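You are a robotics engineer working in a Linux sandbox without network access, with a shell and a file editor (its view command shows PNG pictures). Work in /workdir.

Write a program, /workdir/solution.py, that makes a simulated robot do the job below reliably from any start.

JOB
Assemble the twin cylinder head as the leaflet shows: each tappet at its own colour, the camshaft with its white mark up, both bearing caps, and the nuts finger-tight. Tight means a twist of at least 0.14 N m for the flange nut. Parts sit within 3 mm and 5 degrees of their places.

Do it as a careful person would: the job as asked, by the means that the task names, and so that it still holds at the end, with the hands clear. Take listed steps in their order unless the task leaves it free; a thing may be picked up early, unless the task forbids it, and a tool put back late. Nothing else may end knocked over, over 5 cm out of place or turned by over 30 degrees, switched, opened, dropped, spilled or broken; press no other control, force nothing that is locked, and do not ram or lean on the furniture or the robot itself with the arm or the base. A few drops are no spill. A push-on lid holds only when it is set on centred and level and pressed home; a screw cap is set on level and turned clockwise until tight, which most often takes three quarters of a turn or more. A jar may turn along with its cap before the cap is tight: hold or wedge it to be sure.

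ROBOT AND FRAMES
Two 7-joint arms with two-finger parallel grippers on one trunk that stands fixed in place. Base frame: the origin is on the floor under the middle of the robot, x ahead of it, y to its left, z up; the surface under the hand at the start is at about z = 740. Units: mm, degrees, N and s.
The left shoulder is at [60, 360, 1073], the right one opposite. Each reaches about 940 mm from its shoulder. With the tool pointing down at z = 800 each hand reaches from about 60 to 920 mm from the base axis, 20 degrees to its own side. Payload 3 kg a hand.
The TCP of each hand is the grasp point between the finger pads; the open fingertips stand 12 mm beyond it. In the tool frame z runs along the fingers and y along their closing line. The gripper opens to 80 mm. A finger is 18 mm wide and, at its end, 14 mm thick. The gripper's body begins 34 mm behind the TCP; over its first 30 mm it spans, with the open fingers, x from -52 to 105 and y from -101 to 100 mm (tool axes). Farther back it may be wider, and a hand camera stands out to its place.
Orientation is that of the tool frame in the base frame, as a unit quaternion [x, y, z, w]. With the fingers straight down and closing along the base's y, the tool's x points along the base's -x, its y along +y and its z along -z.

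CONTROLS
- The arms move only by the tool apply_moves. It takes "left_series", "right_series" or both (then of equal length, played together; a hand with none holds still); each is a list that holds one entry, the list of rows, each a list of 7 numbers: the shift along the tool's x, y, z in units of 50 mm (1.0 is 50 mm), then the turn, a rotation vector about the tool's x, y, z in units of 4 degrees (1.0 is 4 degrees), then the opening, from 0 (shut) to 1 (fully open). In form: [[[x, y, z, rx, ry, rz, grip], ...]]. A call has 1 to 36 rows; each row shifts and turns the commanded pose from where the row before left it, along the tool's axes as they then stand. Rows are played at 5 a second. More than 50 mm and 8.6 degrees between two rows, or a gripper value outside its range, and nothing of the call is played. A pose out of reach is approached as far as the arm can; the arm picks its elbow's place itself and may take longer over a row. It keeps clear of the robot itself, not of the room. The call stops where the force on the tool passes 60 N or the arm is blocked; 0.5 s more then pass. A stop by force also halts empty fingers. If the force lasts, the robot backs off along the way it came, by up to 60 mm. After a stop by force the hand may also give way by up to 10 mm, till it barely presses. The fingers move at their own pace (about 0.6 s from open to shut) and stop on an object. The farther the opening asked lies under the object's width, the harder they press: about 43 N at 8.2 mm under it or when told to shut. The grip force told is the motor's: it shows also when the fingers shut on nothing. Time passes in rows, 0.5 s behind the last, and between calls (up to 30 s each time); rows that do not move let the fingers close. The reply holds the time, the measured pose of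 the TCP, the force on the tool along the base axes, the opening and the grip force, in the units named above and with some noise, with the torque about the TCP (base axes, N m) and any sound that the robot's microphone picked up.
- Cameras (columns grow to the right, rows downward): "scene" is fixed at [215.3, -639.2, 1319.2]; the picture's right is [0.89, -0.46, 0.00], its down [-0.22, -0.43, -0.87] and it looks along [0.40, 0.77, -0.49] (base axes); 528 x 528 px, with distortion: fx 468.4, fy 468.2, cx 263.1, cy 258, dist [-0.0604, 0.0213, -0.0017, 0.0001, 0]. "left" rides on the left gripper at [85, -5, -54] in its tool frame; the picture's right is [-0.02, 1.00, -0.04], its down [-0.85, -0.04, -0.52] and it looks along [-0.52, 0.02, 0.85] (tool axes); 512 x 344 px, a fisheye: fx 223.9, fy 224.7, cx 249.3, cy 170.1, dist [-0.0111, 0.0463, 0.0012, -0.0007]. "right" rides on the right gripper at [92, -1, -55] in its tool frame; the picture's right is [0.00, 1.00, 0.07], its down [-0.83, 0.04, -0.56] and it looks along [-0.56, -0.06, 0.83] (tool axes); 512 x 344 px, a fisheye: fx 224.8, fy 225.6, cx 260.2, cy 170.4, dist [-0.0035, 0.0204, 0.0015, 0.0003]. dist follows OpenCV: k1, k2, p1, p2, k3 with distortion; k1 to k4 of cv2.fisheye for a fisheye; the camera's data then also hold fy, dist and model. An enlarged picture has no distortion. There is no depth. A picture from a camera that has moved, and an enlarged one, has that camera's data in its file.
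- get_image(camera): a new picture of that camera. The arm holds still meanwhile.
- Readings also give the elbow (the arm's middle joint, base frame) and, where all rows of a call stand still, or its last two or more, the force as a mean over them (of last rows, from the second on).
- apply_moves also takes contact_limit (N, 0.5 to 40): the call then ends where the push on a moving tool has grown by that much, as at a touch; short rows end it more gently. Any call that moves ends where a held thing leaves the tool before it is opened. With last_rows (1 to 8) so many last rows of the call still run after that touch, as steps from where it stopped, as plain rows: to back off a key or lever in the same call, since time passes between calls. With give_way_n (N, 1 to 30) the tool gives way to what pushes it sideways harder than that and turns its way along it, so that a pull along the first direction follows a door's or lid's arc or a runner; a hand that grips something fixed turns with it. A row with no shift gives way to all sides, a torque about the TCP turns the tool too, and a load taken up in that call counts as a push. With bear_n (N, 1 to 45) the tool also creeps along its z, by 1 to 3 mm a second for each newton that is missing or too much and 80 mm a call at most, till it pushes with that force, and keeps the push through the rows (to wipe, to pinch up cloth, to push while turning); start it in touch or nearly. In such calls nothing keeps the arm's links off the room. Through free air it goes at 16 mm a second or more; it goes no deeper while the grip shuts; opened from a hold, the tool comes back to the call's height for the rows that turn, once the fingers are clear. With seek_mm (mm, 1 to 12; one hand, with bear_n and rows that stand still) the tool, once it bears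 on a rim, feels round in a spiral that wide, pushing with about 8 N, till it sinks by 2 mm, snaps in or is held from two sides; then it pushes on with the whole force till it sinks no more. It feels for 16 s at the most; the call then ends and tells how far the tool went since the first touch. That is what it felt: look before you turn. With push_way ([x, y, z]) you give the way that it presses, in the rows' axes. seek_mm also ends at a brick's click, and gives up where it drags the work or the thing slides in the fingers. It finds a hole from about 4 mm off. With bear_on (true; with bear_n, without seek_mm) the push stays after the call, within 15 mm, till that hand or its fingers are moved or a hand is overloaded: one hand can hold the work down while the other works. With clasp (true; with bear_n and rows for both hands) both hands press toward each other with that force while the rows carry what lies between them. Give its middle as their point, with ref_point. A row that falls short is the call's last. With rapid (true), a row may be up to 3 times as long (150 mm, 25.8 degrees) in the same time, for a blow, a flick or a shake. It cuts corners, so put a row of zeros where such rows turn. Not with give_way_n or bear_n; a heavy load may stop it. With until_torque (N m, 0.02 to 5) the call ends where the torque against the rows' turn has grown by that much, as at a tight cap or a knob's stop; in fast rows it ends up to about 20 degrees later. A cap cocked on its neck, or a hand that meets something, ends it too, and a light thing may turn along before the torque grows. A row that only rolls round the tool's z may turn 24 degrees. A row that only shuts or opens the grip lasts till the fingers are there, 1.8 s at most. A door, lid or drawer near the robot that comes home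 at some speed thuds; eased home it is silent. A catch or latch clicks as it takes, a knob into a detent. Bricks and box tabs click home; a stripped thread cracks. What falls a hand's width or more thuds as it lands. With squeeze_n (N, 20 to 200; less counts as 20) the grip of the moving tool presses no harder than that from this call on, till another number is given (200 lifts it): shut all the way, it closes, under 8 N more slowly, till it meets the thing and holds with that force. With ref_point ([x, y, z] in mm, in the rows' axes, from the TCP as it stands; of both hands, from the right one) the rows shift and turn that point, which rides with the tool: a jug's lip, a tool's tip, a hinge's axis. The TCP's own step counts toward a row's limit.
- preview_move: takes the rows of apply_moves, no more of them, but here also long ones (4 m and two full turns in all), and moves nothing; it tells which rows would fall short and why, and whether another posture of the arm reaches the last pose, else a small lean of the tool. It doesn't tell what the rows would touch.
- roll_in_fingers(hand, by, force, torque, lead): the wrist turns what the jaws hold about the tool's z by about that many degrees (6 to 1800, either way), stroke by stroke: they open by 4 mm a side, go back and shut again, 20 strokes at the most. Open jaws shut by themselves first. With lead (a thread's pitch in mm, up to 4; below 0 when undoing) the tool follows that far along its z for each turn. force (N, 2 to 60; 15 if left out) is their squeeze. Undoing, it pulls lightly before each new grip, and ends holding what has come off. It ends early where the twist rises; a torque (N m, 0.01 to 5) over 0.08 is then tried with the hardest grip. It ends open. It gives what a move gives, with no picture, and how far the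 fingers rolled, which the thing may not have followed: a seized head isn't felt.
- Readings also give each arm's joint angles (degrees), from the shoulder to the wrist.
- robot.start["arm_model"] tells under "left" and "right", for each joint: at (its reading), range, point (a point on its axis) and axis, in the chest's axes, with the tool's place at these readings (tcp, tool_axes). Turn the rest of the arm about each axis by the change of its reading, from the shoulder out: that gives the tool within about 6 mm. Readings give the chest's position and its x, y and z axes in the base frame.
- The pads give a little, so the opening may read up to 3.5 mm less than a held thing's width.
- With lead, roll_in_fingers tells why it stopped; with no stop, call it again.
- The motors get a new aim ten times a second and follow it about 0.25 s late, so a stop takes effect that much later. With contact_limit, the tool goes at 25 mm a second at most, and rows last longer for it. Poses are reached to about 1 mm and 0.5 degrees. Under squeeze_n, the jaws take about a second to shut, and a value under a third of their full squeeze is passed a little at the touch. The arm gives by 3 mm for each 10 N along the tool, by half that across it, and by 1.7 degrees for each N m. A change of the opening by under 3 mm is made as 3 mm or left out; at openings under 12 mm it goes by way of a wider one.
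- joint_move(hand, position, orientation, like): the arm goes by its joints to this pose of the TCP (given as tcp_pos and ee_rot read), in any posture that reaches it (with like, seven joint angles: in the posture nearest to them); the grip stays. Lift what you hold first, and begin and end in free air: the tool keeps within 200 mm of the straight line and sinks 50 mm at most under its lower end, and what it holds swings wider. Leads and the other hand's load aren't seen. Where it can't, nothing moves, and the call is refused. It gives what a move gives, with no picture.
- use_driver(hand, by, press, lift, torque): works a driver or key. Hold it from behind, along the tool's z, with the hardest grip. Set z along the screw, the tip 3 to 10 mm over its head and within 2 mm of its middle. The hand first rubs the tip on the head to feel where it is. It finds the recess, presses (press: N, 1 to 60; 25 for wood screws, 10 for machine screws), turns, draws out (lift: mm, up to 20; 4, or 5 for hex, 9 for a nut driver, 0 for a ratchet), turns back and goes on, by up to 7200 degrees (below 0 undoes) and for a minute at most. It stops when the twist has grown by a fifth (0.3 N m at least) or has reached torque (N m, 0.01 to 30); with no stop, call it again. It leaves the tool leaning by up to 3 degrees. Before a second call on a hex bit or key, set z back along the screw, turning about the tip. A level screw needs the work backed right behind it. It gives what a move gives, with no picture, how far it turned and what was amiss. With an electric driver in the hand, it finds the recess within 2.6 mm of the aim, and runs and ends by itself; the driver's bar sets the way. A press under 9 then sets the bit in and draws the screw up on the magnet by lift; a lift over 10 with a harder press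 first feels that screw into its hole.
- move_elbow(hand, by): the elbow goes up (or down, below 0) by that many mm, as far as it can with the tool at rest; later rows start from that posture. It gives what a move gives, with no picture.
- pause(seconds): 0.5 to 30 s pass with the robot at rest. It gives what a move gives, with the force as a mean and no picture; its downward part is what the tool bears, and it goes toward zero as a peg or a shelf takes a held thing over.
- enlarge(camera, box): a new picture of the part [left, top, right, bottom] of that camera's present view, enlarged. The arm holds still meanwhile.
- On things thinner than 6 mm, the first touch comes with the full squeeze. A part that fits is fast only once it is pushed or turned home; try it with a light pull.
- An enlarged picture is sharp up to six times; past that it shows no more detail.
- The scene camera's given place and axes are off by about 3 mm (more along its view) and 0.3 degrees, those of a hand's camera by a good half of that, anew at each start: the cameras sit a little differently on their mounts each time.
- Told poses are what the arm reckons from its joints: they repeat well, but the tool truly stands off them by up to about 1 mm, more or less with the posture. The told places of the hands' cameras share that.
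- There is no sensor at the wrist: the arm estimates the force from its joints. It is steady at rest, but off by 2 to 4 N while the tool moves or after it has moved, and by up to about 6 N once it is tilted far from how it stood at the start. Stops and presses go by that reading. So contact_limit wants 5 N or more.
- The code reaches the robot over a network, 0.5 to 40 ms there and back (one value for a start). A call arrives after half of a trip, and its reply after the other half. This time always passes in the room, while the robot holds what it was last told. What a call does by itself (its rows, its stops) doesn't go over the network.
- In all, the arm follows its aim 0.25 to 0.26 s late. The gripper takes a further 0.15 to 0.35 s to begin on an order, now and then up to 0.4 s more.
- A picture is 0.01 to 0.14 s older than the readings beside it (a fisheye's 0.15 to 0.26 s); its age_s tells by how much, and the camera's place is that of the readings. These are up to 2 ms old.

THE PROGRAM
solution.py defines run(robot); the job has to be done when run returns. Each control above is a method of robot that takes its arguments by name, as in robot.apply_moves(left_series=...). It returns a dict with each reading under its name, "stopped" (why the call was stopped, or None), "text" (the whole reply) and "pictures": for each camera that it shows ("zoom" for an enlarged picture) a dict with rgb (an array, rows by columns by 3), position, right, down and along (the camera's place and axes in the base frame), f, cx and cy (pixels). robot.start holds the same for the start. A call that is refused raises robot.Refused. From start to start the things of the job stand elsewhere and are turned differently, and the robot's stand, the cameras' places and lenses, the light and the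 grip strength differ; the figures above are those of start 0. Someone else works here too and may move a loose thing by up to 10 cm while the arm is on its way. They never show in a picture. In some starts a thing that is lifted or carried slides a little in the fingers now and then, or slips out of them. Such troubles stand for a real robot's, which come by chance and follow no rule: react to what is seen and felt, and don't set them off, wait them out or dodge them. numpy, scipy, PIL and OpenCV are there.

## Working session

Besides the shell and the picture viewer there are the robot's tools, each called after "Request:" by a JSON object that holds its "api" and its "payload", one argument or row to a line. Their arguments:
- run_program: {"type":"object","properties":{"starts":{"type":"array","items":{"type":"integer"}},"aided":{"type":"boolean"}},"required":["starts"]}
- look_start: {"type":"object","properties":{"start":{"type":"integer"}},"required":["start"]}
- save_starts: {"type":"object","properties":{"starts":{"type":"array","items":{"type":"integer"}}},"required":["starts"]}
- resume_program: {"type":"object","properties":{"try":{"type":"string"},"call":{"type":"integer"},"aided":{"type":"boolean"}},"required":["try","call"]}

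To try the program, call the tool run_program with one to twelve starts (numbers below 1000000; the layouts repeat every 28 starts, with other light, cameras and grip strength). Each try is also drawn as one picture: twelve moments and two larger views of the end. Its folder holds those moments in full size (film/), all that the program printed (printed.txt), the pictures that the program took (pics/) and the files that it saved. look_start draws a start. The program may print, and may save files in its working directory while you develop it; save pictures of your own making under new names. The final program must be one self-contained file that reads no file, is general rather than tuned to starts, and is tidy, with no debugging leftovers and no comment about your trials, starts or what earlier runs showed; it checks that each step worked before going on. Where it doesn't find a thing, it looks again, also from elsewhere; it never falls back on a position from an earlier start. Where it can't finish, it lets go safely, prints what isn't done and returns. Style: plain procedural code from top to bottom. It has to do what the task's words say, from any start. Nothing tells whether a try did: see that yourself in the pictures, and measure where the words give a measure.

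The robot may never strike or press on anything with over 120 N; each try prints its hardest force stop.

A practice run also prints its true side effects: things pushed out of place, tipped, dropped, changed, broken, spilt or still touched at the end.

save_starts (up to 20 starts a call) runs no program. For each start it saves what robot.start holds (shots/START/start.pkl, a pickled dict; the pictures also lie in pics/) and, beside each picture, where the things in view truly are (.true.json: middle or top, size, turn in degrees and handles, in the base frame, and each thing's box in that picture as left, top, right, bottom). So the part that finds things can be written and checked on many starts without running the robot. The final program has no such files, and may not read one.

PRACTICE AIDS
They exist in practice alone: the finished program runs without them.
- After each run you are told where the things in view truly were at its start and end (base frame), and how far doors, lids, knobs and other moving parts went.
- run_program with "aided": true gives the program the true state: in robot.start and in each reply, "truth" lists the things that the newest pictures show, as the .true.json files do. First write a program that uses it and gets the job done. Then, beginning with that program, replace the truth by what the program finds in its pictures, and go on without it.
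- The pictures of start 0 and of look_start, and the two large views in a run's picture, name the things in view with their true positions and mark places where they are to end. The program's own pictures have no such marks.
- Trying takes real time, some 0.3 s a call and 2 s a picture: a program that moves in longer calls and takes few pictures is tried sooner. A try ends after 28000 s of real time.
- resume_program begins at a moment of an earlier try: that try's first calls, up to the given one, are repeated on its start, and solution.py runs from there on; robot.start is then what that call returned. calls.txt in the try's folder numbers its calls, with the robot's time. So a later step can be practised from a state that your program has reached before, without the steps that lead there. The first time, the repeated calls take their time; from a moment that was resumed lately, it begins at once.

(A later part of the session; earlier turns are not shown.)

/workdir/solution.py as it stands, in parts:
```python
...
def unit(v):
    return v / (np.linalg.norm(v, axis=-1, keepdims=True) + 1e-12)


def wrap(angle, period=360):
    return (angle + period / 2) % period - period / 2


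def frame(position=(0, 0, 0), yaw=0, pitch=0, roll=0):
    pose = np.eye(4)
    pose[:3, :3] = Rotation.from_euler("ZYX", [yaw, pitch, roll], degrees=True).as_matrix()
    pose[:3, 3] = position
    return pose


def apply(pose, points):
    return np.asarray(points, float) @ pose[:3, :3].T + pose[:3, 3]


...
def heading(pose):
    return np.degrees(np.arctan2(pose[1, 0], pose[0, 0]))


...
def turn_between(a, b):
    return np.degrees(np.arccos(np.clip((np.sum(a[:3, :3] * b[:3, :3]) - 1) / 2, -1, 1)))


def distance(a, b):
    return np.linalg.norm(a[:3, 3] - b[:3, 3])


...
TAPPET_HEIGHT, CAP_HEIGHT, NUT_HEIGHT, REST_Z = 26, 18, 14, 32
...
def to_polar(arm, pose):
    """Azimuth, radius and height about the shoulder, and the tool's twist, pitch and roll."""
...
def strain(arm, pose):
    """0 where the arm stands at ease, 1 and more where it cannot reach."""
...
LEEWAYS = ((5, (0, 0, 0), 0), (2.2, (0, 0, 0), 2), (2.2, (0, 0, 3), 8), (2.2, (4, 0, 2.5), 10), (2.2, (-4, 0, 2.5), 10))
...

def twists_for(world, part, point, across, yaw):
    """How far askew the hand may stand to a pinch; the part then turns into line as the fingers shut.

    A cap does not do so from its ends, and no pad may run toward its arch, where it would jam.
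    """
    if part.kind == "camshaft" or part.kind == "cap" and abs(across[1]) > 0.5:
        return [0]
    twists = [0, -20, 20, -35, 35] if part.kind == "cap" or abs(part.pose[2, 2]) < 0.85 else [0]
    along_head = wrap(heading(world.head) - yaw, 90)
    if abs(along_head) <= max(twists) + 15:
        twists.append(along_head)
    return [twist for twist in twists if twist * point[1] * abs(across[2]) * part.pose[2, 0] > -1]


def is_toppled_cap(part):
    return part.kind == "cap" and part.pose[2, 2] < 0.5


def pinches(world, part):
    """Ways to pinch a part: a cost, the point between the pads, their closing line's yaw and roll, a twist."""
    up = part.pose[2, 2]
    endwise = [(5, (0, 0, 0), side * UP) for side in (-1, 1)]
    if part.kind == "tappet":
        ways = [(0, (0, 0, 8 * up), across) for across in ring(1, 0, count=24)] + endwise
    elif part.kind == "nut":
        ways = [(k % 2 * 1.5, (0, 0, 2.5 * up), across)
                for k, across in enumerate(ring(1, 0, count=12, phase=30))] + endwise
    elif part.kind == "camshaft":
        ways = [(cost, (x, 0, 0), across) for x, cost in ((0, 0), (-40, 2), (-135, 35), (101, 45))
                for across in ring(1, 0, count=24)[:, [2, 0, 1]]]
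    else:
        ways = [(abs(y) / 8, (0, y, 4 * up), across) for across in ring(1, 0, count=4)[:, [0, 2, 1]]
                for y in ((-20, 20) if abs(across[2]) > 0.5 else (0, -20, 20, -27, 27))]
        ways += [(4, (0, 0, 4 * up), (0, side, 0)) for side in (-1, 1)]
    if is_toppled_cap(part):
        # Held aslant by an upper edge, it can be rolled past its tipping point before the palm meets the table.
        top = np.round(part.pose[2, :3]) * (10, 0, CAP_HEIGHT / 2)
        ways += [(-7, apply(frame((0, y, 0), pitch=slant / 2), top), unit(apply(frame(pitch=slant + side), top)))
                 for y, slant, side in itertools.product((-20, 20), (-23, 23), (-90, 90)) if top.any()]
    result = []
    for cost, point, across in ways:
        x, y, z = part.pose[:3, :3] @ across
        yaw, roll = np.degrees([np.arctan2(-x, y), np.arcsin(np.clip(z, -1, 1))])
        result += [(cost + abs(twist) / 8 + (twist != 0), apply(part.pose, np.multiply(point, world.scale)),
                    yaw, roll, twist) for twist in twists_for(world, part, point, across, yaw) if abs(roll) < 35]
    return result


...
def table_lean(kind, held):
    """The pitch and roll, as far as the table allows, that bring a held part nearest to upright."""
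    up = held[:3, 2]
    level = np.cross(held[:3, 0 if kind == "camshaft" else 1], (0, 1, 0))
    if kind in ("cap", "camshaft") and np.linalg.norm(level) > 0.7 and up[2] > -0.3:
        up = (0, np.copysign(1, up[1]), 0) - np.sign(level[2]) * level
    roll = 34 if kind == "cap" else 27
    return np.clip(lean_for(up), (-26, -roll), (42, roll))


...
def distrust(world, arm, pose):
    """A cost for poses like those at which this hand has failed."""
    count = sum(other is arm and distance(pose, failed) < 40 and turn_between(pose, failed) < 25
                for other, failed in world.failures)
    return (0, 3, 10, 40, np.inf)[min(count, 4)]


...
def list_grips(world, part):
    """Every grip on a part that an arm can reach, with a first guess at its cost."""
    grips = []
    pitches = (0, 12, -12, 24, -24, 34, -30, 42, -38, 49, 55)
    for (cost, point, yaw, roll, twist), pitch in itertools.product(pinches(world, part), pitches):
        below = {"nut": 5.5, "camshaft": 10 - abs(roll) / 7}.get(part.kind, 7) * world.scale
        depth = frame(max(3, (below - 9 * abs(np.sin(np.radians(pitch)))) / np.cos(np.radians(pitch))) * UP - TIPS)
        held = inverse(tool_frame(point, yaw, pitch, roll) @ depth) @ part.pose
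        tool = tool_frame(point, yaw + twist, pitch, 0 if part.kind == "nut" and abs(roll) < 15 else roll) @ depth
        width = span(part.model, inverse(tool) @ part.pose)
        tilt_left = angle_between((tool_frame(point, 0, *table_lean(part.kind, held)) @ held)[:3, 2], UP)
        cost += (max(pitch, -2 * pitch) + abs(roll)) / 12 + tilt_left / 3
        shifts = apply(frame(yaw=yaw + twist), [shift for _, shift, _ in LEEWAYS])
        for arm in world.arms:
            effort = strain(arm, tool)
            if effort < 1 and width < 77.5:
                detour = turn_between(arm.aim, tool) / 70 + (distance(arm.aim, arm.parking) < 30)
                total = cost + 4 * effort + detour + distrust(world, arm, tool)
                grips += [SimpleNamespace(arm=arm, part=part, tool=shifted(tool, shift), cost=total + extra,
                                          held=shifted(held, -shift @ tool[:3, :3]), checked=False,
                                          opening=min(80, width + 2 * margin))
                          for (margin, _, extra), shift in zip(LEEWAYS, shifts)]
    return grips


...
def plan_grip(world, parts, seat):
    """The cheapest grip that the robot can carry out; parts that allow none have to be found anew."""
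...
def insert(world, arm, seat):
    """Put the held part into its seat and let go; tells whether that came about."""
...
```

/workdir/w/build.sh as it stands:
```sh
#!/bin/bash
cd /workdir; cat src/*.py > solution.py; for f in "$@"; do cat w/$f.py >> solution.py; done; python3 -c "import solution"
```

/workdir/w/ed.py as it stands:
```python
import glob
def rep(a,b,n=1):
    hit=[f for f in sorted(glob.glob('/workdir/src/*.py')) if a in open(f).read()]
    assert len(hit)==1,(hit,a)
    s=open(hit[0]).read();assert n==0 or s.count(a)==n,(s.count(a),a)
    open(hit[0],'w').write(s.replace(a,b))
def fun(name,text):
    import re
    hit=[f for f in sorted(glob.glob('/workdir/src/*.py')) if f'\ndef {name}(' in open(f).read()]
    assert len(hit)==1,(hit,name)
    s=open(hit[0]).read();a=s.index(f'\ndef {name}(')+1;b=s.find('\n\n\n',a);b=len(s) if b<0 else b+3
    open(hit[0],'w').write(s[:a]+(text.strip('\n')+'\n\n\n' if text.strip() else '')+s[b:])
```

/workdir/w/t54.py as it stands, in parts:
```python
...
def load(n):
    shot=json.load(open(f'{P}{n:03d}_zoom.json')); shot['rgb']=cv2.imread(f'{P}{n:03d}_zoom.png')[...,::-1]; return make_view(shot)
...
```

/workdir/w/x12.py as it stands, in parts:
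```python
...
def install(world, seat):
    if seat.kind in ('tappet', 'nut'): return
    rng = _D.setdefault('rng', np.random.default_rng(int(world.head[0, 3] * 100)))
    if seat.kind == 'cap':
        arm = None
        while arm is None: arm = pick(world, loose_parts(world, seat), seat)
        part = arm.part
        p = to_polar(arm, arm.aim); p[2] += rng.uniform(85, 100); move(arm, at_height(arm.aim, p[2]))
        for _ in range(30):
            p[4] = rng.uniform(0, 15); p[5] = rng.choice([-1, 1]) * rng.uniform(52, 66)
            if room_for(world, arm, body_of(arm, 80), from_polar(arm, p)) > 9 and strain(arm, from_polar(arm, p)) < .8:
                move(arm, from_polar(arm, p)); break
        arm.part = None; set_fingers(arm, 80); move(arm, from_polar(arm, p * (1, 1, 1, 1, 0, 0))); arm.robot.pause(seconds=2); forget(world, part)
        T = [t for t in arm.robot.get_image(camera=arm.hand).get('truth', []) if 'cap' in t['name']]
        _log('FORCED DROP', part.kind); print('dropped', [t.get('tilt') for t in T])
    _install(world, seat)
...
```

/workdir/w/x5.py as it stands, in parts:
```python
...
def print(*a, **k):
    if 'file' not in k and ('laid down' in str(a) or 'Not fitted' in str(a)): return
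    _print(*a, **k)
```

```bash
cd /workdir && python3 - <<'E'
import sys; sys.path.insert(0,'w')
from ed import *
fun('twists_for','''def twists_for(world, part, point, across, yaw):
    """How far askew the hand may stand to a pinch; the part then turns into line as the fingers shut.

    A cap does not do so from its ends, and no pad may run toward its arch, where it would jam.
    """
    if part.kind == "camshaft" or part.kind == "cap" and abs(across[1]) > 0.5:
        return [0]
    twists = [0, -20, 20, -35, 35] if part.kind == "cap" or abs(part.pose[2, 2]) < 0.85 else [0]
    along_head = wrap(heading(world.head) - yaw, 90)
    if abs(along_head) <= max(twists) + 15:
        twists.append(along_head)
    if part.kind == "cap" and point[1] == 0:
        twists += [-55, 55]
    return [twist for twist in twists if twist * point[1] * abs(across[2]) * part.pose[2, 0] > -1]
''')
rep('''        top = np.round(part.pose[2, :3]) * (10, 0, CAP_HEIGHT / 2)
        ways += [(-7, apply(frame((0, y, 0), pitch=slant / 2), top), unit(apply(frame(pitch=slant + side), top)))
                 for y, slant, side in itertools.product((-20, 20), (-23, 23), (-90, 90)) if top.any()]
''','''        top = np.round(part.pose[2, :3]) * (9.2, 0, 8.2)
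        ways += [(-7, apply(frame((0, y, 0), pitch=slant / 2), top), unit(apply(frame(pitch=slant + side), top)))
                 for y, slant, side in itertools.product((-20, 20), (-20, -15, 15, 20), (-90, 90)) if top.any()]
''')
rep('roll = 34 if kind','roll = 36 if kind')
rep('''        shifts = apply(frame(yaw=yaw + twist), [shift for _, shift, _ in LEEWAYS])
        for arm in world.arms:
            effort = strain(arm, tool)
            if effort < 1 and width < 77.5:
                detour = turn_between(arm.aim, tool) / 70 + (distance(arm.aim, arm.parking) < 30)
                total = cost + 4 * effort + detour + distrust(world, arm, tool)
''','''        leeways = LEEWAYS[:2] if is_toppled_cap(part) and abs(roll) > 10 else LEEWAYS
        shifts = apply(frame(yaw=yaw + twist), [shift for _, shift, _ in leeways])
        for arm in world.arms:
            effort = strain(arm, tool)
            if effort < 1.3 and width < 77.5:
                detour = turn_between(arm.aim, tool) / 70 + (distance(arm.aim, arm.parking) < 30)
                total = cost + 4 * effort + 25 * (effort > 1) + detour + distrust(world, arm, tool)
''')
rep('zip(LEEWAYS, shifts)','zip(leeways, shifts)')
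E
awk 'length>120{print FILENAME": "FNR}' src/*.py; w/build.sh && cat > w/t1.py <<'E'
import sys,pickle,glob,json,time
sys.path.insert(0,'.')
import solution
from solution import *
solution.can_follow=lambda *a: True
w=pickle.load(open('runs/067_start412/world.pkl','rb')); w.failures=[]; s=w.scale
for name,pose in (('far',frame((880.1,-158.1,744.1),11.2)),('side',frame((650,-200,w.table+10*s),30,90)),('side-1',frame((650,-200,w.table+10*s-1),80,-90)),('back',frame((650,-200,w.table+9*s),30,180)),('back-1',frame((650,-200,w.table+9*s-1.5),130,180))):
    part=SimpleNamespace(kind='cap',model=w.models['cap'],pose=pose,colour=None,seated=False)
    t=time.time(); g=plan_grip(w,[part],w.seats[6])
    P=apply(g.held,part.model['edges'][:,:3]); P=P[abs(P[:,0])<9]
    print(name,g.arm.hand,to_polar(g.arm,g.tool).round(0),round(strain(g.arm,g.tool),2),round(g.opening,1),round(g.cost,1),'bite',[round(12-P[(sg*P[:,1]>7)&(P[:,2]<12.5),2].min(initial=99),1) for sg in (-1,1)],'%.1fs'%(time.time()-t))
E
python3 w/t1.py; sed -i 's/rng.uniform(52, 66)/rng.uniform(48, 64)/' w/x12.py; cat >> w/x12.py <<'E'
_pk = pick
def pick(*a):
    _D['pics'] += 1
    if _D['pics'] > 22: raise RuntimeError('enough picks')
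    return _pk(*a)
_EVENT = ('pick', 'travel')
E
w/build.sh debug quick x12
```

```text
far right [ 14. 841. 756. 142.  34.   0.] 0.99 79.4 18.7 bite [np.float64(14.5), np.float64(14.5)] 0.2s
side right [ 13. 620. 759. 107.  -0.  20.] 0.0 32.0 19.2 bite [np.float64(11.2), np.float64(5.1)] 2.5s
side-1 right [ 14. 629. 758. -24.  -0.  20.] 0.0 32.0 17.8 bite [np.float64(11.2), np.float64(5.1)] 1.9s
back right [ 13. 615. 758. -73.  -0.  15.] 0.16 33.4 50.3 bite [np.float64(10.9), np.float64(6.5)] 11.8s
back-1 right [ 16. 632. 756.  24.  -0.  15.] 0.0 33.4 49.4 bite [np.float64(10.9), np.float64(6.5)] 3.1s
```

Request:
{"api": "run_program", "payload": {
  "starts": [412,424,425,440],
  "aided": true
}}

```text
start 412: the program ran to its end; ended at 326 s after 188 calls; force stops 0; side effects: none; picture: runs/068_start412/film.png
truly, at the start (base frame, mm): red tappet middle [484.0, 466.0, 749.0], turned 44.0 degrees; yellow tappet middle [599.0, 623.0, 749.0], turned 161.0 degrees; green tappet middle [591.0, 486.0, 749.0], turned 67.0 degrees; blue tappet middle [476.0, 397.0, 749.0], turned -35.0 degrees; camshaft middle [544.0, 202.0, 770.0], turned -85.0 degrees; bearing cap middle [682.0, -61.0, 744.0], turned -59.0 degrees; bearing cap middle [881.0, -159.0, 744.0], turned 11.0 degrees; flange nut middle [583.0, -74.0, 742.0], turned 97.0 degrees; flange nut middle [519.0, -152.0, 742.0], turned 134.0 degrees; flange nut middle [568.0, 38.0, 742.0], turned -103.0 degrees; flange nut middle [552.0, -49.0, 742.0], turned -176.0 degrees
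truly, at the end (base frame, mm): red tappet middle [484.0, 466.0, 749.0], turned 44.0 degrees; yellow tappet middle [599.0, 623.0, 749.0], turned 161.0 degrees; green tappet middle [591.0, 486.0, 749.0], turned 67.0 degrees; blue tappet middle [476.0, 397.0, 749.0], turned -35.0 degrees; camshaft middle [723.0, 218.0, 861.0], turned -85.0 degrees; bearing cap middle [716.0, 305.0, 871.0], turned -86.0 degrees; bearing cap middle [733.0, 102.0, 871.0], turned 95.0 degrees; flange nut middle [583.0, -74.0, 742.0], turned 97.0 degrees; flange nut middle [519.0, -152.0, 742.0], turned 134.0 degrees; flange nut middle [568.0, 38.0, 742.0], turned -103.0 degrees; flange nut middle [552.0, -49.0, 742.0], turned -176.0 degrees
dropped [0, 0]
dropped [0, 0]
Not fitted: red tappet, yellow tappet, green tappet, blue tappet, nut, nut, nut, nut
TRUE tap4 424.5/0 cam1 1.5/0 cap2 1.5/0 nut4 344.1/0
real 366 cpu 70 pick@130

start 424: the program ran to its end; ended at 954 s after 405 calls; force stops 0; side effects: none; picture: runs/068_start424/film.png
truly, at the start (base frame, mm): red tappet middle [446.0, 315.0, 748.0], turned -48.0 degrees; yellow tappet middle [399.0, 47.0, 748.0], turned 115.0 degrees; green tappet middle [511.0, 170.0, 748.0], turned -72.0 degrees; blue tappet middle [440.0, 173.0, 748.0], turned 15.0 degrees; camshaft middle [338.0, -19.0, 769.0], turned -95.0 degrees; bearing cap middle [648.0, -156.0, 744.0], turned -168.0 degrees; bearing cap middle [578.0, -307.0, 744.0], turned 167.0 degrees; flange nut middle [413.0, -253.0, 742.0], turned 57.0 degrees; flange nut middle [430.0, -299.0, 742.0], turned 140.0 degrees; flange nut middle [331.0, -304.0, 742.0], turned 34.0 degrees; flange nut middle [482.0, -327.0, 742.0], turned 178.0 degrees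; leaflet middle [808.0, -228.0, 869.0], turned -102.0 degrees
truly, at the end (base frame, mm): red tappet middle [446.0, 315.0, 748.0], turned -48.0 degrees; yellow tappet middle [399.0, 47.0, 748.0], turned 115.0 degrees; green tappet middle [511.0, 170.0, 748.0], turned -72.0 degrees; blue tappet middle [440.0, 173.0, 748.0], turned 15.0 degrees; camshaft middle [518.0, -34.0, 856.0], turned -95.0 degrees; bearing cap middle [525.0, 49.0, 865.0], turned -95.0 degrees; bearing cap middle [592.0, 231.0, 745.0], turned 96.0 degrees; flange nut middle [413.0, -253.0, 742.0], turned 57.0 degrees; flange nut middle [430.0, -299.0, 742.0], turned 140.0 degrees; flange nut middle [331.0, -304.0, 742.0], turned 34.0 degrees; flange nut middle [482.0, -327.0, 742.0], turned 178.0 degrees
dropped [0, 90]
dropped [0, 180]
A cap does not show where it was seen before.
A cap was laid down for a new grip.
   was 180 held 146 gap 20.9 | A cap was laid down for a new grip.
   was 90 held 73 gap 20.0 | A cap was laid down for a new grip.
   was 90 held 75 gap 20.0 | A cap was laid down for a new grip.
   was 90 held 75 gap 19.4 | A cap was laid down for a new grip.
   was 90 held 75 gap 19.6 | A cap was laid down for a new grip.
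   was 90 held 74 gap 19.6 | A cap was laid down for a new grip.
   was 90 held 75 gap 19.8 | A cap was laid down for a new grip.
   was 90 held 72 gap 19.6 | A cap was laid down for a new grip.
   was 90 held 72 gap 20.2 | A cap was laid down for a new grip.
   was 90 held 74 gap 19.8 | A cap was laid down for a new grip.
   was 90 held 73 gap 20.0 | A cap was laid down for a new grip.
   was 90 held 72 gap 20.2 | Stopped: enough
Not fitted: red tappet, yellow tappet, green tappet, blue tappet, cap, nut, nut, nut, nut
TRUE tap4 322.0/0 cam1 2.9/0 cap2 229.5/90 nut4 257.9/0
real 1013 cpu 306 pick@159 pick@162 pick@268

start 425: the program ran to its end; ended at 336 s after 212 calls; force stops 0; side effects: none; picture: runs/068_start425/film.png
truly, at the start (base frame, mm): red tappet middle [500.0, 197.0, 745.0], turned -166.0 degrees; yellow tappet middle [624.0, 120.0, 745.0], turned -79.0 degrees; green tappet middle [571.0, 198.0, 745.0], turned 159.0 degrees; blue tappet middle [380.0, 214.0, 745.0], turned 101.0 degrees; camshaft middle [399.0, -58.0, 767.0], turned -97.0 degrees; bearing cap middle [574.0, -330.0, 741.0], turned 150.0 degrees; bearing cap middle [495.0, -452.0, 741.0], turned -35.0 degrees; flange nut middle [433.0, -194.0, 739.0], turned 155.0 degrees; flange nut middle [308.0, -325.0, 739.0], turned 114.0 degrees; flange nut middle [330.0, -246.0, 739.0], turned -23.0 degrees; flange nut middle [379.0, -264.0, 739.0], turned 177.0 degrees
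truly, at the end (base frame, mm): red tappet middle [500.0, 197.0, 745.0], turned -166.0 degrees; yellow tappet middle [624.0, 120.0, 745.0], turned -79.0 degrees; green tappet middle [571.0, 198.0, 745.0], turned 159.0 degrees; blue tappet middle [380.0, 214.0, 745.0], turned 101.0 degrees; camshaft middle [578.0, -80.0, 857.0], turned -97.0 degrees; bearing cap middle [588.0, 5.0, 867.0], turned 83.0 degrees; bearing cap middle [564.0, -195.0, 867.0], turned -97.0 degrees; flange nut middle [433.0, -194.0, 739.0], turned 155.0 degrees; flange nut middle [308.0, -325.0, 739.0], turned 114.0 degrees; flange nut middle [330.0, -246.0, 739.0], turned -23.0 degrees; flange nut middle [379.0, -264.0, 739.0], turned 177.0 degrees
dropped [0, 90]
dropped [0, 0]
A cap has slipped out of the fingers.
   was 0 held 0 gap 0.0 | A cap has slipped out of the fingers.
   was 1 held 25 gap 0.0 | Not fitted: red tappet, yellow tappet, green tappet, blue tappet, nut, nut, nut, nut
TRUE tap4 426.2/0 cam1 1.2/1 cap2 2.0/0 nut4 300.6/0
real 404 cpu 80 travel@155 travel@169

start 440: the program ran to its end; ended at 872 s after 396 calls; force stops 0; side effects: none; picture: runs/068_start440/film.png
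truly, at the start (base frame, mm): red tappet middle [484.0, 466.0, 749.0], turned 44.0 degrees; yellow tappet middle [599.0, 622.0, 749.0], turned 161.0 degrees; green tappet middle [592.0, 486.0, 749.0], turned 67.0 degrees; blue tappet middle [476.0, 396.0, 749.0], turned -35.0 degrees; camshaft middle [544.0, 202.0, 770.0], turned -85.0 degrees; bearing cap middle [682.0, -61.0, 744.0], turned -59.0 degrees; bearing cap middle [881.0, -159.0, 744.0], turned 11.0 degrees; flange nut middle [582.0, -74.0, 742.0], turned 97.0 degrees; flange nut middle [519.0, -153.0, 742.0], turned 134.0 degrees; flange nut middle [568.0, 38.0, 742.0], turned -103.0 degrees; flange nut middle [552.0, -49.0, 742.0], turned -176.0 degrees
truly, at the end (base frame, mm): red tappet middle [484.0, 466.0, 749.0], turned 44.0 degrees; yellow tappet middle [599.0, 622.0, 749.0], turned 161.0 degrees; green tappet middle [592.0, 486.0, 749.0], turned 67.0 degrees; blue tappet middle [476.0, 396.0, 749.0], turned -35.0 degrees; camshaft middle [723.0, 218.0, 861.0], turned -85.0 degrees; bearing cap middle [726.0, -69.0, 745.0], turned 150.0 degrees; bearing cap middle [716.0, 305.0, 871.0], turned -85.0 degrees; flange nut middle [582.0, -74.0, 742.0], turned 97.0 degrees; flange nut middle [519.0, -153.0, 742.0], turned 134.0 degrees; flange nut middle [568.0, 38.0, 742.0], turned -103.0 degrees; flange nut middle [552.0, -49.0, 742.0], turned -176.0 degrees
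dropped [90, 0]
A cap was laid down for a new grip.
   was 90 held 74 gap 20.8 | A cap was laid down for a new grip.
   was 90 held 72 gap 20.8 | A cap was laid down for a new grip.
   was 90 held 70 gap 20.5 | A cap does not show where it was seen before.
A cap was laid down for a new grip.
   was 0 held 24 gap 21.1 | dropped [90, 0]
A cap was laid down for a new grip.
   was 90 held 74 gap 20.8 | A cap was laid down for a new grip.
   was 90 held 72 gap 20.5 | A cap was laid down for a new grip.
   was 90 held 72 gap 20.5 | Stopped: enough picks
Not fitted: red tappet, yellow tappet, green tappet, blue tappet, cap, nut, nut, nut, nut
TRUE tap4 424.3/0 cam1 1.3/0 cap2 211.4/90 nut4 344.5/0
real 863 cpu 205 pick@126 pick@137 pick@167 pick@178 pick@206 pick@209 pick@266 pick@315 pick@328 pick@381 pick@392
```

```bash
cd /workdir && ls src w && cat w/build.sh && grep -n "def pinches" -A60 src/g_plan.py
```

```text
src:
a_geometry.py
b_models.py
c_vision.py
d_finding.py
e_motion.py
f_survey.py
g_plan.py
h_handle.py
z_run.py

w:
R20.pkl
base.py
base2.py
build.sh
cal.pkl
collect011.py
debug.py
dev.py
e1.py
e2.py
e3.py
e4.py
e5.py
e6.py
e7.py
ed.py
end0.png
end1.png
endcheck.py
ends.json
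ev.sh
f_86_0.png
f_86_2.png
f_86_3.png
f_88_0.png
f_90_0.png
f_92_2.png
f_93_2.png
f_95_2.png
final_055.py
head.pkl
id0.pkl
id1.pkl
lg.sh
m.png
m2.png
mont.py
nut.sh
o0.txt
o1.txt
p_84_0.pkl
p_84_1.pkl
p_84_2.pkl
p_85_0.pkl
p_85_1.pkl
p_86_1.pkl
p_87_0.pkl
p_87_1.pkl
p_87_2.pkl
p_88_1.pkl
p_88_2.pkl
p_89_0.pkl
p_89_1.pkl
p_90_1.pkl
p_91_0.pkl
p_91_1.pkl
p_92_0.pkl
p_92_1.pkl
p_92_3.pkl
p_93_0.pkl
p_93_1.pkl
p_93_3.pkl
p_94_0.pkl
p_94_1.pkl
p_94_2.pkl
p_95_0.pkl
p_95_1.pkl
p_95_3.pkl
quick.py
refine.py
set.py
src_026
src_028
src_037
src_040
src_042
src_048
src_049
src_053
src_054
src_058
t1.py
t10.py
t11.py
t12.py
t13.py
t14.py
t15.py
t16.py
t17.py
t18.py
t19.py
t2.py
t20.py
t21.py
t22.py
t23.py
t24.py
t25.py
t26.py
t27.py
t28.py
t29.py
t3.py
t30.py
t31.py
t32.py
t33.py
t34.py
t35.py
t36.py
t37.py
t38.py
t39.py
t4.py
t40.py
t41.py
t42.py
t43.py
t44.py
t45.py
t46.py
t47.py
t48.py
t49.py
t5.py
t50.py
t51.py
t52.py
t53.py
t54.py
t6.py
t7.py
t8.py
t9.py
truth.py
which
wide0.pkl
wide1.pkl
x1.py
x10.py
x11.py
x12.py
x13.py
x14.py
x2.py
x3.py
x4.py
x5.py
x6.py
x7.py
x8.py
x9.py
#!/bin/bash
cd /workdir; cat src/*.py > solution.py; for f in "$@"; do cat w/$f.py >> solution.py; done; python3 -c "import solution"
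45:def pinches(world, part):
46-    """Ways to pinch a part: a cost, the point between the pads, their closing line's yaw and roll, a twist."""
47-    up = part.pose[2, 2]
48-    endwise = [(5, (0, 0, 0), side * UP) for side in (-1, 1)]
49-    if part.kind == "tappet":
50-        ways = [(0, (0, 0, 8 * up), across) for across in ring(1, 0, count=24)] + endwise
51-    elif part.kind == "nut":
52-        ways = [(k % 2 * 1.5, (0, 0, 2.5 * up), across)
53-                for k, across in enumerate(ring(1, 0, count=12, phase=30))] + endwise
54-    elif part.kind == "camshaft":
55-        ways = [(cost, (x, 0, 0), across) for x, cost in ((0, 0), (-40, 2), (-135, 35), (101, 45))
56-                for across in ring(1, 0, count=24)[:, [2, 0, 1]]]
57-    else:
58-        ways = [(abs(y) / 8, (0, y, 4 * up), across) for across in ring(1, 0, count=4)[:, [0, 2, 1]]
59-                for y in ((-20, 20) if abs(across[2]) > 0.5 else (0, -20, 20, -27, 27))]
60-        ways += [(4, (0, 0, 4 * up), (0, side, 0)) for side in (-1, 1)]
61-    if is_toppled_cap(part):
62-        # Held aslant by an upper edge, it can be rolled past its tipping point before the palm meets the table.
63-        top = np.round(part.pose[2, :3]) * (9.2, 0, 8.2)
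64-        ways += [(-7, apply(frame((0, y, 0), pitch=slant / 2), top), unit(apply(frame(pitch=slant + side), top)))
65-                 for y, slant, side in itertools.product((-20, 20), (-20, -15, 15, 20), (-90, 90)) if top.any()]
66-    result = []
67-    for cost, point, across in ways:
68-        x, y, z = part.pose[:3, :3] @ across
69-        yaw, roll = np.degrees([np.arctan2(-x, y), np.arcsin(np.clip(z, -1, 1))])
70-        result += [(cost + abs(twist) / 8 + (twist != 0), apply(part.pose, np.multiply(point, world.scale)),
71-                    yaw, roll, twist) for twist in twists_for(world, part, point, across, yaw) if abs(roll) < 35]
72-    return result
73-
74-
75-def span(model, held):
76-    """How wide a held part is between the pads."""
77-    points = apply(held, model["edges"][:, :3])
78-    return 2 * abs(points[(abs(points[:, 0]) < 9.5) & (points[:, 2] < 12.5), 1]).max(initial=0)
79-
80-
81-def table_lean(kind, held):
82-    """The pitch and roll, as far as the table allows, that bring a held part nearest to upright."""
83-    up = held[:3, 2]
84-    level = np.cross(held[:3, 0 if kind == "camshaft" else 1], (0, 1, 0))
85-    if kind in ("cap", "camshaft") and np.linalg.norm(level) > 0.7 and up[2] > -0.3:
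86-        up = (0, np.copysign(1, up[1]), 0) - np.sign(level[2]) * level
87-    roll = 36 if kind == "cap" else 27
88-    return np.clip(lean_for(up), (-26, -roll), (42, roll))
89-
90-
91-def drawn_back(tool, by=HOVER):
92-    """The hand's pose farther up, along the faces of its pads."""
93-    return shifted(tool, by * unit(UP - tool[2, 1] * tool[:3, 1]))
94-
95-
96-def distrust(world, arm, pose):
97-    """A cost for poses like those at which this hand has failed."""
98-    count = sum(other is arm and distance(pose, failed) < 40 and turn_between(pose, failed) < 25
99-                for other, failed in world.failures)
100-    return (0, 3, 10, 40, np.inf)[min(count, 4)]
101-
102-
103-def by_the_end(held):
104-    """Whether this grip is too far from the part's middle to carry it."""
105-    return np.linalg.norm(held[:3, 3]) > 80
```

```bash
cd /workdir && sed -n 1,44p src/g_plan.py && sed -n 105,260p src/g_plan.py && cat w/x12.py && cat w/lg.sh
```

```text
# ---------------------------------------------------------------- planning a grip

HOVER = 60
LEAD = 1.25
ENTRY = {"tappet": 14.5, "camshaft": 15.5, "cap": 33.7, "nut": 15.7}  # a part engages this high over its seat
GUIDED = {"tappet": 7, "camshaft": 2, "cap": 20, "nut": 11}  # and may be let go from this high
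# Where room is short, a grip makes do with less play beside the part and with a shift off its middle, at a cost.
LEEWAYS = ((5, (0, 0, 0), 0), (2.2, (0, 0, 0), 2), (2.2, (0, 0, 3), 8), (2.2, (4, 0, 2.5), 10), (2.2, (-4, 0, 2.5), 10))


def list_seats(world):
    """The parts' places in the leaflet's order, each with all poses at which its part fits."""
    places = [("tappet", colour, (x, 0, FLOOR_Z + 0.5 + TAPPET_HEIGHT / 2), 15)
              for x, colour in zip(BORE_X, world.colours)]
    places += [("camshaft", None, (0, 0, SADDLE_Z), 360)]
    places += [("cap", None, (x, 0, SADDLE_Z + 0.3 + CAP_HEIGHT / 2), 180) for x in (-SADDLE_X, SADDLE_X)]
    places += [("nut", None, (x, y, SADDLE_Z + 0.6 + CAP_HEIGHT + NUT_HEIGHT / 2), 15)
               for x in (-SADDLE_X, SADDLE_X) for y in (STUD_Y, -STUD_Y)]
    return [SimpleNamespace(kind=kind, colour=colour, part=None, done=False, offset=np.eye(4),
                            poses=[world.head @ frame(np.multiply(place, world.scale), yaw)
                                   for yaw in range(0, 360, step)])
            for kind, colour, place, step in places]


def twists_for(world, part, point, across, yaw):
    """How far askew the hand may stand to a pinch; the part then turns into line as the fingers shut.

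    A cap does not do so from its ends, and no pad may run toward its arch, where it would jam.
    """
    if part.kind == "camshaft" or part.kind == "cap" and abs(across[1]) > 0.5:
        return [0]
    twists = [0, -20, 20, -35, 35] if part.kind == "cap" or abs(part.pose[2, 2]) < 0.85 else [0]
    along_head = wrap(heading(world.head) - yaw, 90)
    if abs(along_head) <= max(twists) + 15:
        twists.append(along_head)
    if part.kind == "cap" and point[1] == 0:
        twists += [-55, 55]
    return [twist for twist in twists if twist * point[1] * abs(across[2]) * part.pose[2, 0] > -1]


def is_toppled_cap(part):
    return part.kind == "cap" and part.pose[2, 2] < 0.5


    return np.linalg.norm(held[:3, 3]) > 80


def plan_seating(world, arm, part, held, seat):
    """The cost of seating a part that is held like this, and its pose there, or None if it cannot be done."""
    if angle_between(held[:3, 2], -UP) > 50 or by_the_end(held) or part.colour != seat.colour:
        return np.inf, None
    body, options = body_of(arm, span(part.model, held) + 6), []
    for pose in seat.poses:
        tool = shifted(pose @ inverse(held), (GUIDED[part.kind] - 2) * world.scale * UP)
        effort = strain(arm, tool)
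        if effort < (1.4 if arm.part else 1):
            turn = turn_between(arm.aim, tool) / 60 if arm.part else 0
            options.append((4 * effort + turn + distrust(world, arm, tool), pose, tool))
    best = np.inf, None
    for cost, pose, tool in sorted(options, key=lambda option: option[0]):
        if cost >= best[0] - 0.5:
            break
        room = room_for(world, arm, body, tool, part)
        cost += max(0, 5 - room) / 2
        if room > (-0.5 if arm.part else 1) and cost < best[0]:
            best = cost, pose
    return best


def list_grips(world, part):
    """Every grip on a part that an arm can reach, with a first guess at its cost."""
    grips = []
    pitches = (0, 12, -12, 24, -24, 34, -30, 42, -38, 49, 55)
    for (cost, point, yaw, roll, twist), pitch in itertools.product(pinches(world, part), pitches):
        below = {"nut": 5.5, "camshaft": 10 - abs(roll) / 7}.get(part.kind, 7) * world.scale
        depth = frame(max(3, (below - 9 * abs(np.sin(np.radians(pitch)))) / np.cos(np.radians(pitch))) * UP - TIPS)
        held = inverse(tool_frame(point, yaw, pitch, roll) @ depth) @ part.pose
        tool = tool_frame(point, yaw + twist, pitch, 0 if part.kind == "nut" and abs(roll) < 15 else roll) @ depth
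        width = span(part.model, inverse(tool) @ part.pose)
        tilt_left = angle_between((tool_frame(point, 0, *table_lean(part.kind, held)) @ held)[:3, 2], UP)
        cost += (max(pitch, -2 * pitch) + abs(roll)) / 12 + tilt_left / 3
        leeways = LEEWAYS[:2] if is_toppled_cap(part) and abs(roll) > 10 else LEEWAYS
        shifts = apply(frame(yaw=yaw + twist), [shift for _, shift, _ in leeways])
        for arm in world.arms:
            effort = strain(arm, tool)
            if effort < 1.3 and width < 77.5:
                detour = turn_between(arm.aim, tool) / 70 + (distance(arm.aim, arm.parking) < 30)
                total = cost + 4 * effort + 25 * (effort > 1) + detour + distrust(world, arm, tool)
                grips += [SimpleNamespace(arm=arm, part=part, tool=shifted(tool, shift), cost=total + extra,
                                          held=shifted(held, -shift @ tool[:3, :3]), checked=False,
                                          opening=min(80, width + 2 * margin))
                          for (margin, _, extra), shift in zip(leeways, shifts)]
    return grips


def further_cost(world, seat, grip):
    """What a grip costs in room, in sight of the part and in the work that follows."""
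    arm, part = grip.arm, grip.part
    body = body_of(arm, grip.opening)
    room = room_for(world, arm, body, grip.tool, part)
    if room < 1 or any(room_for(world, arm, body, drawn_back(grip.tool, by), part, 1) < 0.5 for by in (12, 25)):
        return np.inf
    view = dict(arm.lens, pose=drawn_back(grip.tool) @ arm.mount, screens=known_things(world, part))
    unseen = 1 - in_sight(view, apply(part.pose, part.model["edges"][::5, :3]) + UP).mean()
    cost, seated = plan_seating(world, arm, part, grip.held, seat)
    return (10 - room) / 3 + 12 * unseen + (12 if seated is None else cost)


def plan_grip(world, parts, seat):
    """The cheapest grip that the robot can carry out; parts that allow none have to be found anew."""
    grips = [grip for part in parts for grip in list_grips(world, part)]
    while grips:
        grips.sort(key=lambda grip: -grip.cost)
        grip = grips.pop()
        if not grip.checked:
            grip.cost, grip.checked = grip.cost + further_cost(world, seat, grip) - 1.5, True
            grips += [grip] if np.isfinite(grip.cost) else []
        elif can_follow(world, grip.arm, grip.tool):
            return grip
        else:
            grips = [other for other in grips if other.arm is not grip.arm or other.part is not grip.part
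                     or turn_between(other.tool, grip.tool) > 10]
    for part in parts:
        forget(world, part, doubtful=True)
    return None




_install = install
def install(world, seat):
    if seat.kind in ('tappet', 'nut'): return
    rng = _D.setdefault('rng', np.random.default_rng(int(world.head[0, 3] * 100)))
    if seat.kind == 'cap':
        arm = None
        while arm is None: arm = pick(world, loose_parts(world, seat), seat)
        part = arm.part
        p = to_polar(arm, arm.aim); p[2] += rng.uniform(85, 100); move(arm, at_height(arm.aim, p[2]))
        for _ in range(30):
            p[4] = rng.uniform(0, 15); p[5] = rng.choice([-1, 1]) * rng.uniform(48, 64)
            if room_for(world, arm, body_of(arm, 80), from_polar(arm, p)) > 9 and strain(arm, from_polar(arm, p)) < .8:
                move(arm, from_polar(arm, p)); break
        arm.part = None; set_fingers(arm, 80); move(arm, from_polar(arm, p * (1, 1, 1, 1, 0, 0))); arm.robot.pause(seconds=2); forget(world, part)
        T = [t for t in arm.robot.get_image(camera=arm.hand).get('truth', []) if 'cap' in t['name']]
        _log('FORCED DROP', part.kind); print('dropped', [t.get('tilt') for t in T])
    _install(world, seat)
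_sd = set_down
def set_down(world, arm, seat):
    _D['n'] += 1
    if _D['n'] > 12: raise RuntimeError('enough')
    t = angle_between(arm.part.pose[:3, 2], UP); h = angle_between(arm.held[:3, 2], -UP); g = arm.gap
    _sd(world, arm, seat); print('   was %.0f held %.0f gap %.1f' % (t, h, g), end=' | ')
_pk = pick
def pick(*a):
    _D['pics'] += 1
    if _D['pics'] > 22: raise RuntimeError('enough picks')
    return _pk(*a)
_EVENT = ('pick', 'travel')
#!/bin/bash
# lg.sh run from to
awk -v a=$2 -v b=$3 '$1>=a && $1<=b' /workdir/runs/$1/debug.txt | grep -v "<install\|<insert\|  insert \|<go_and" | sed -e 's/np.float64//g; s/apply_moves //; s/.contact_limit.: /cl/; s/ None False//; s/  */ /g; s/\[\]$//' | cut -c1-${4:-170}
```

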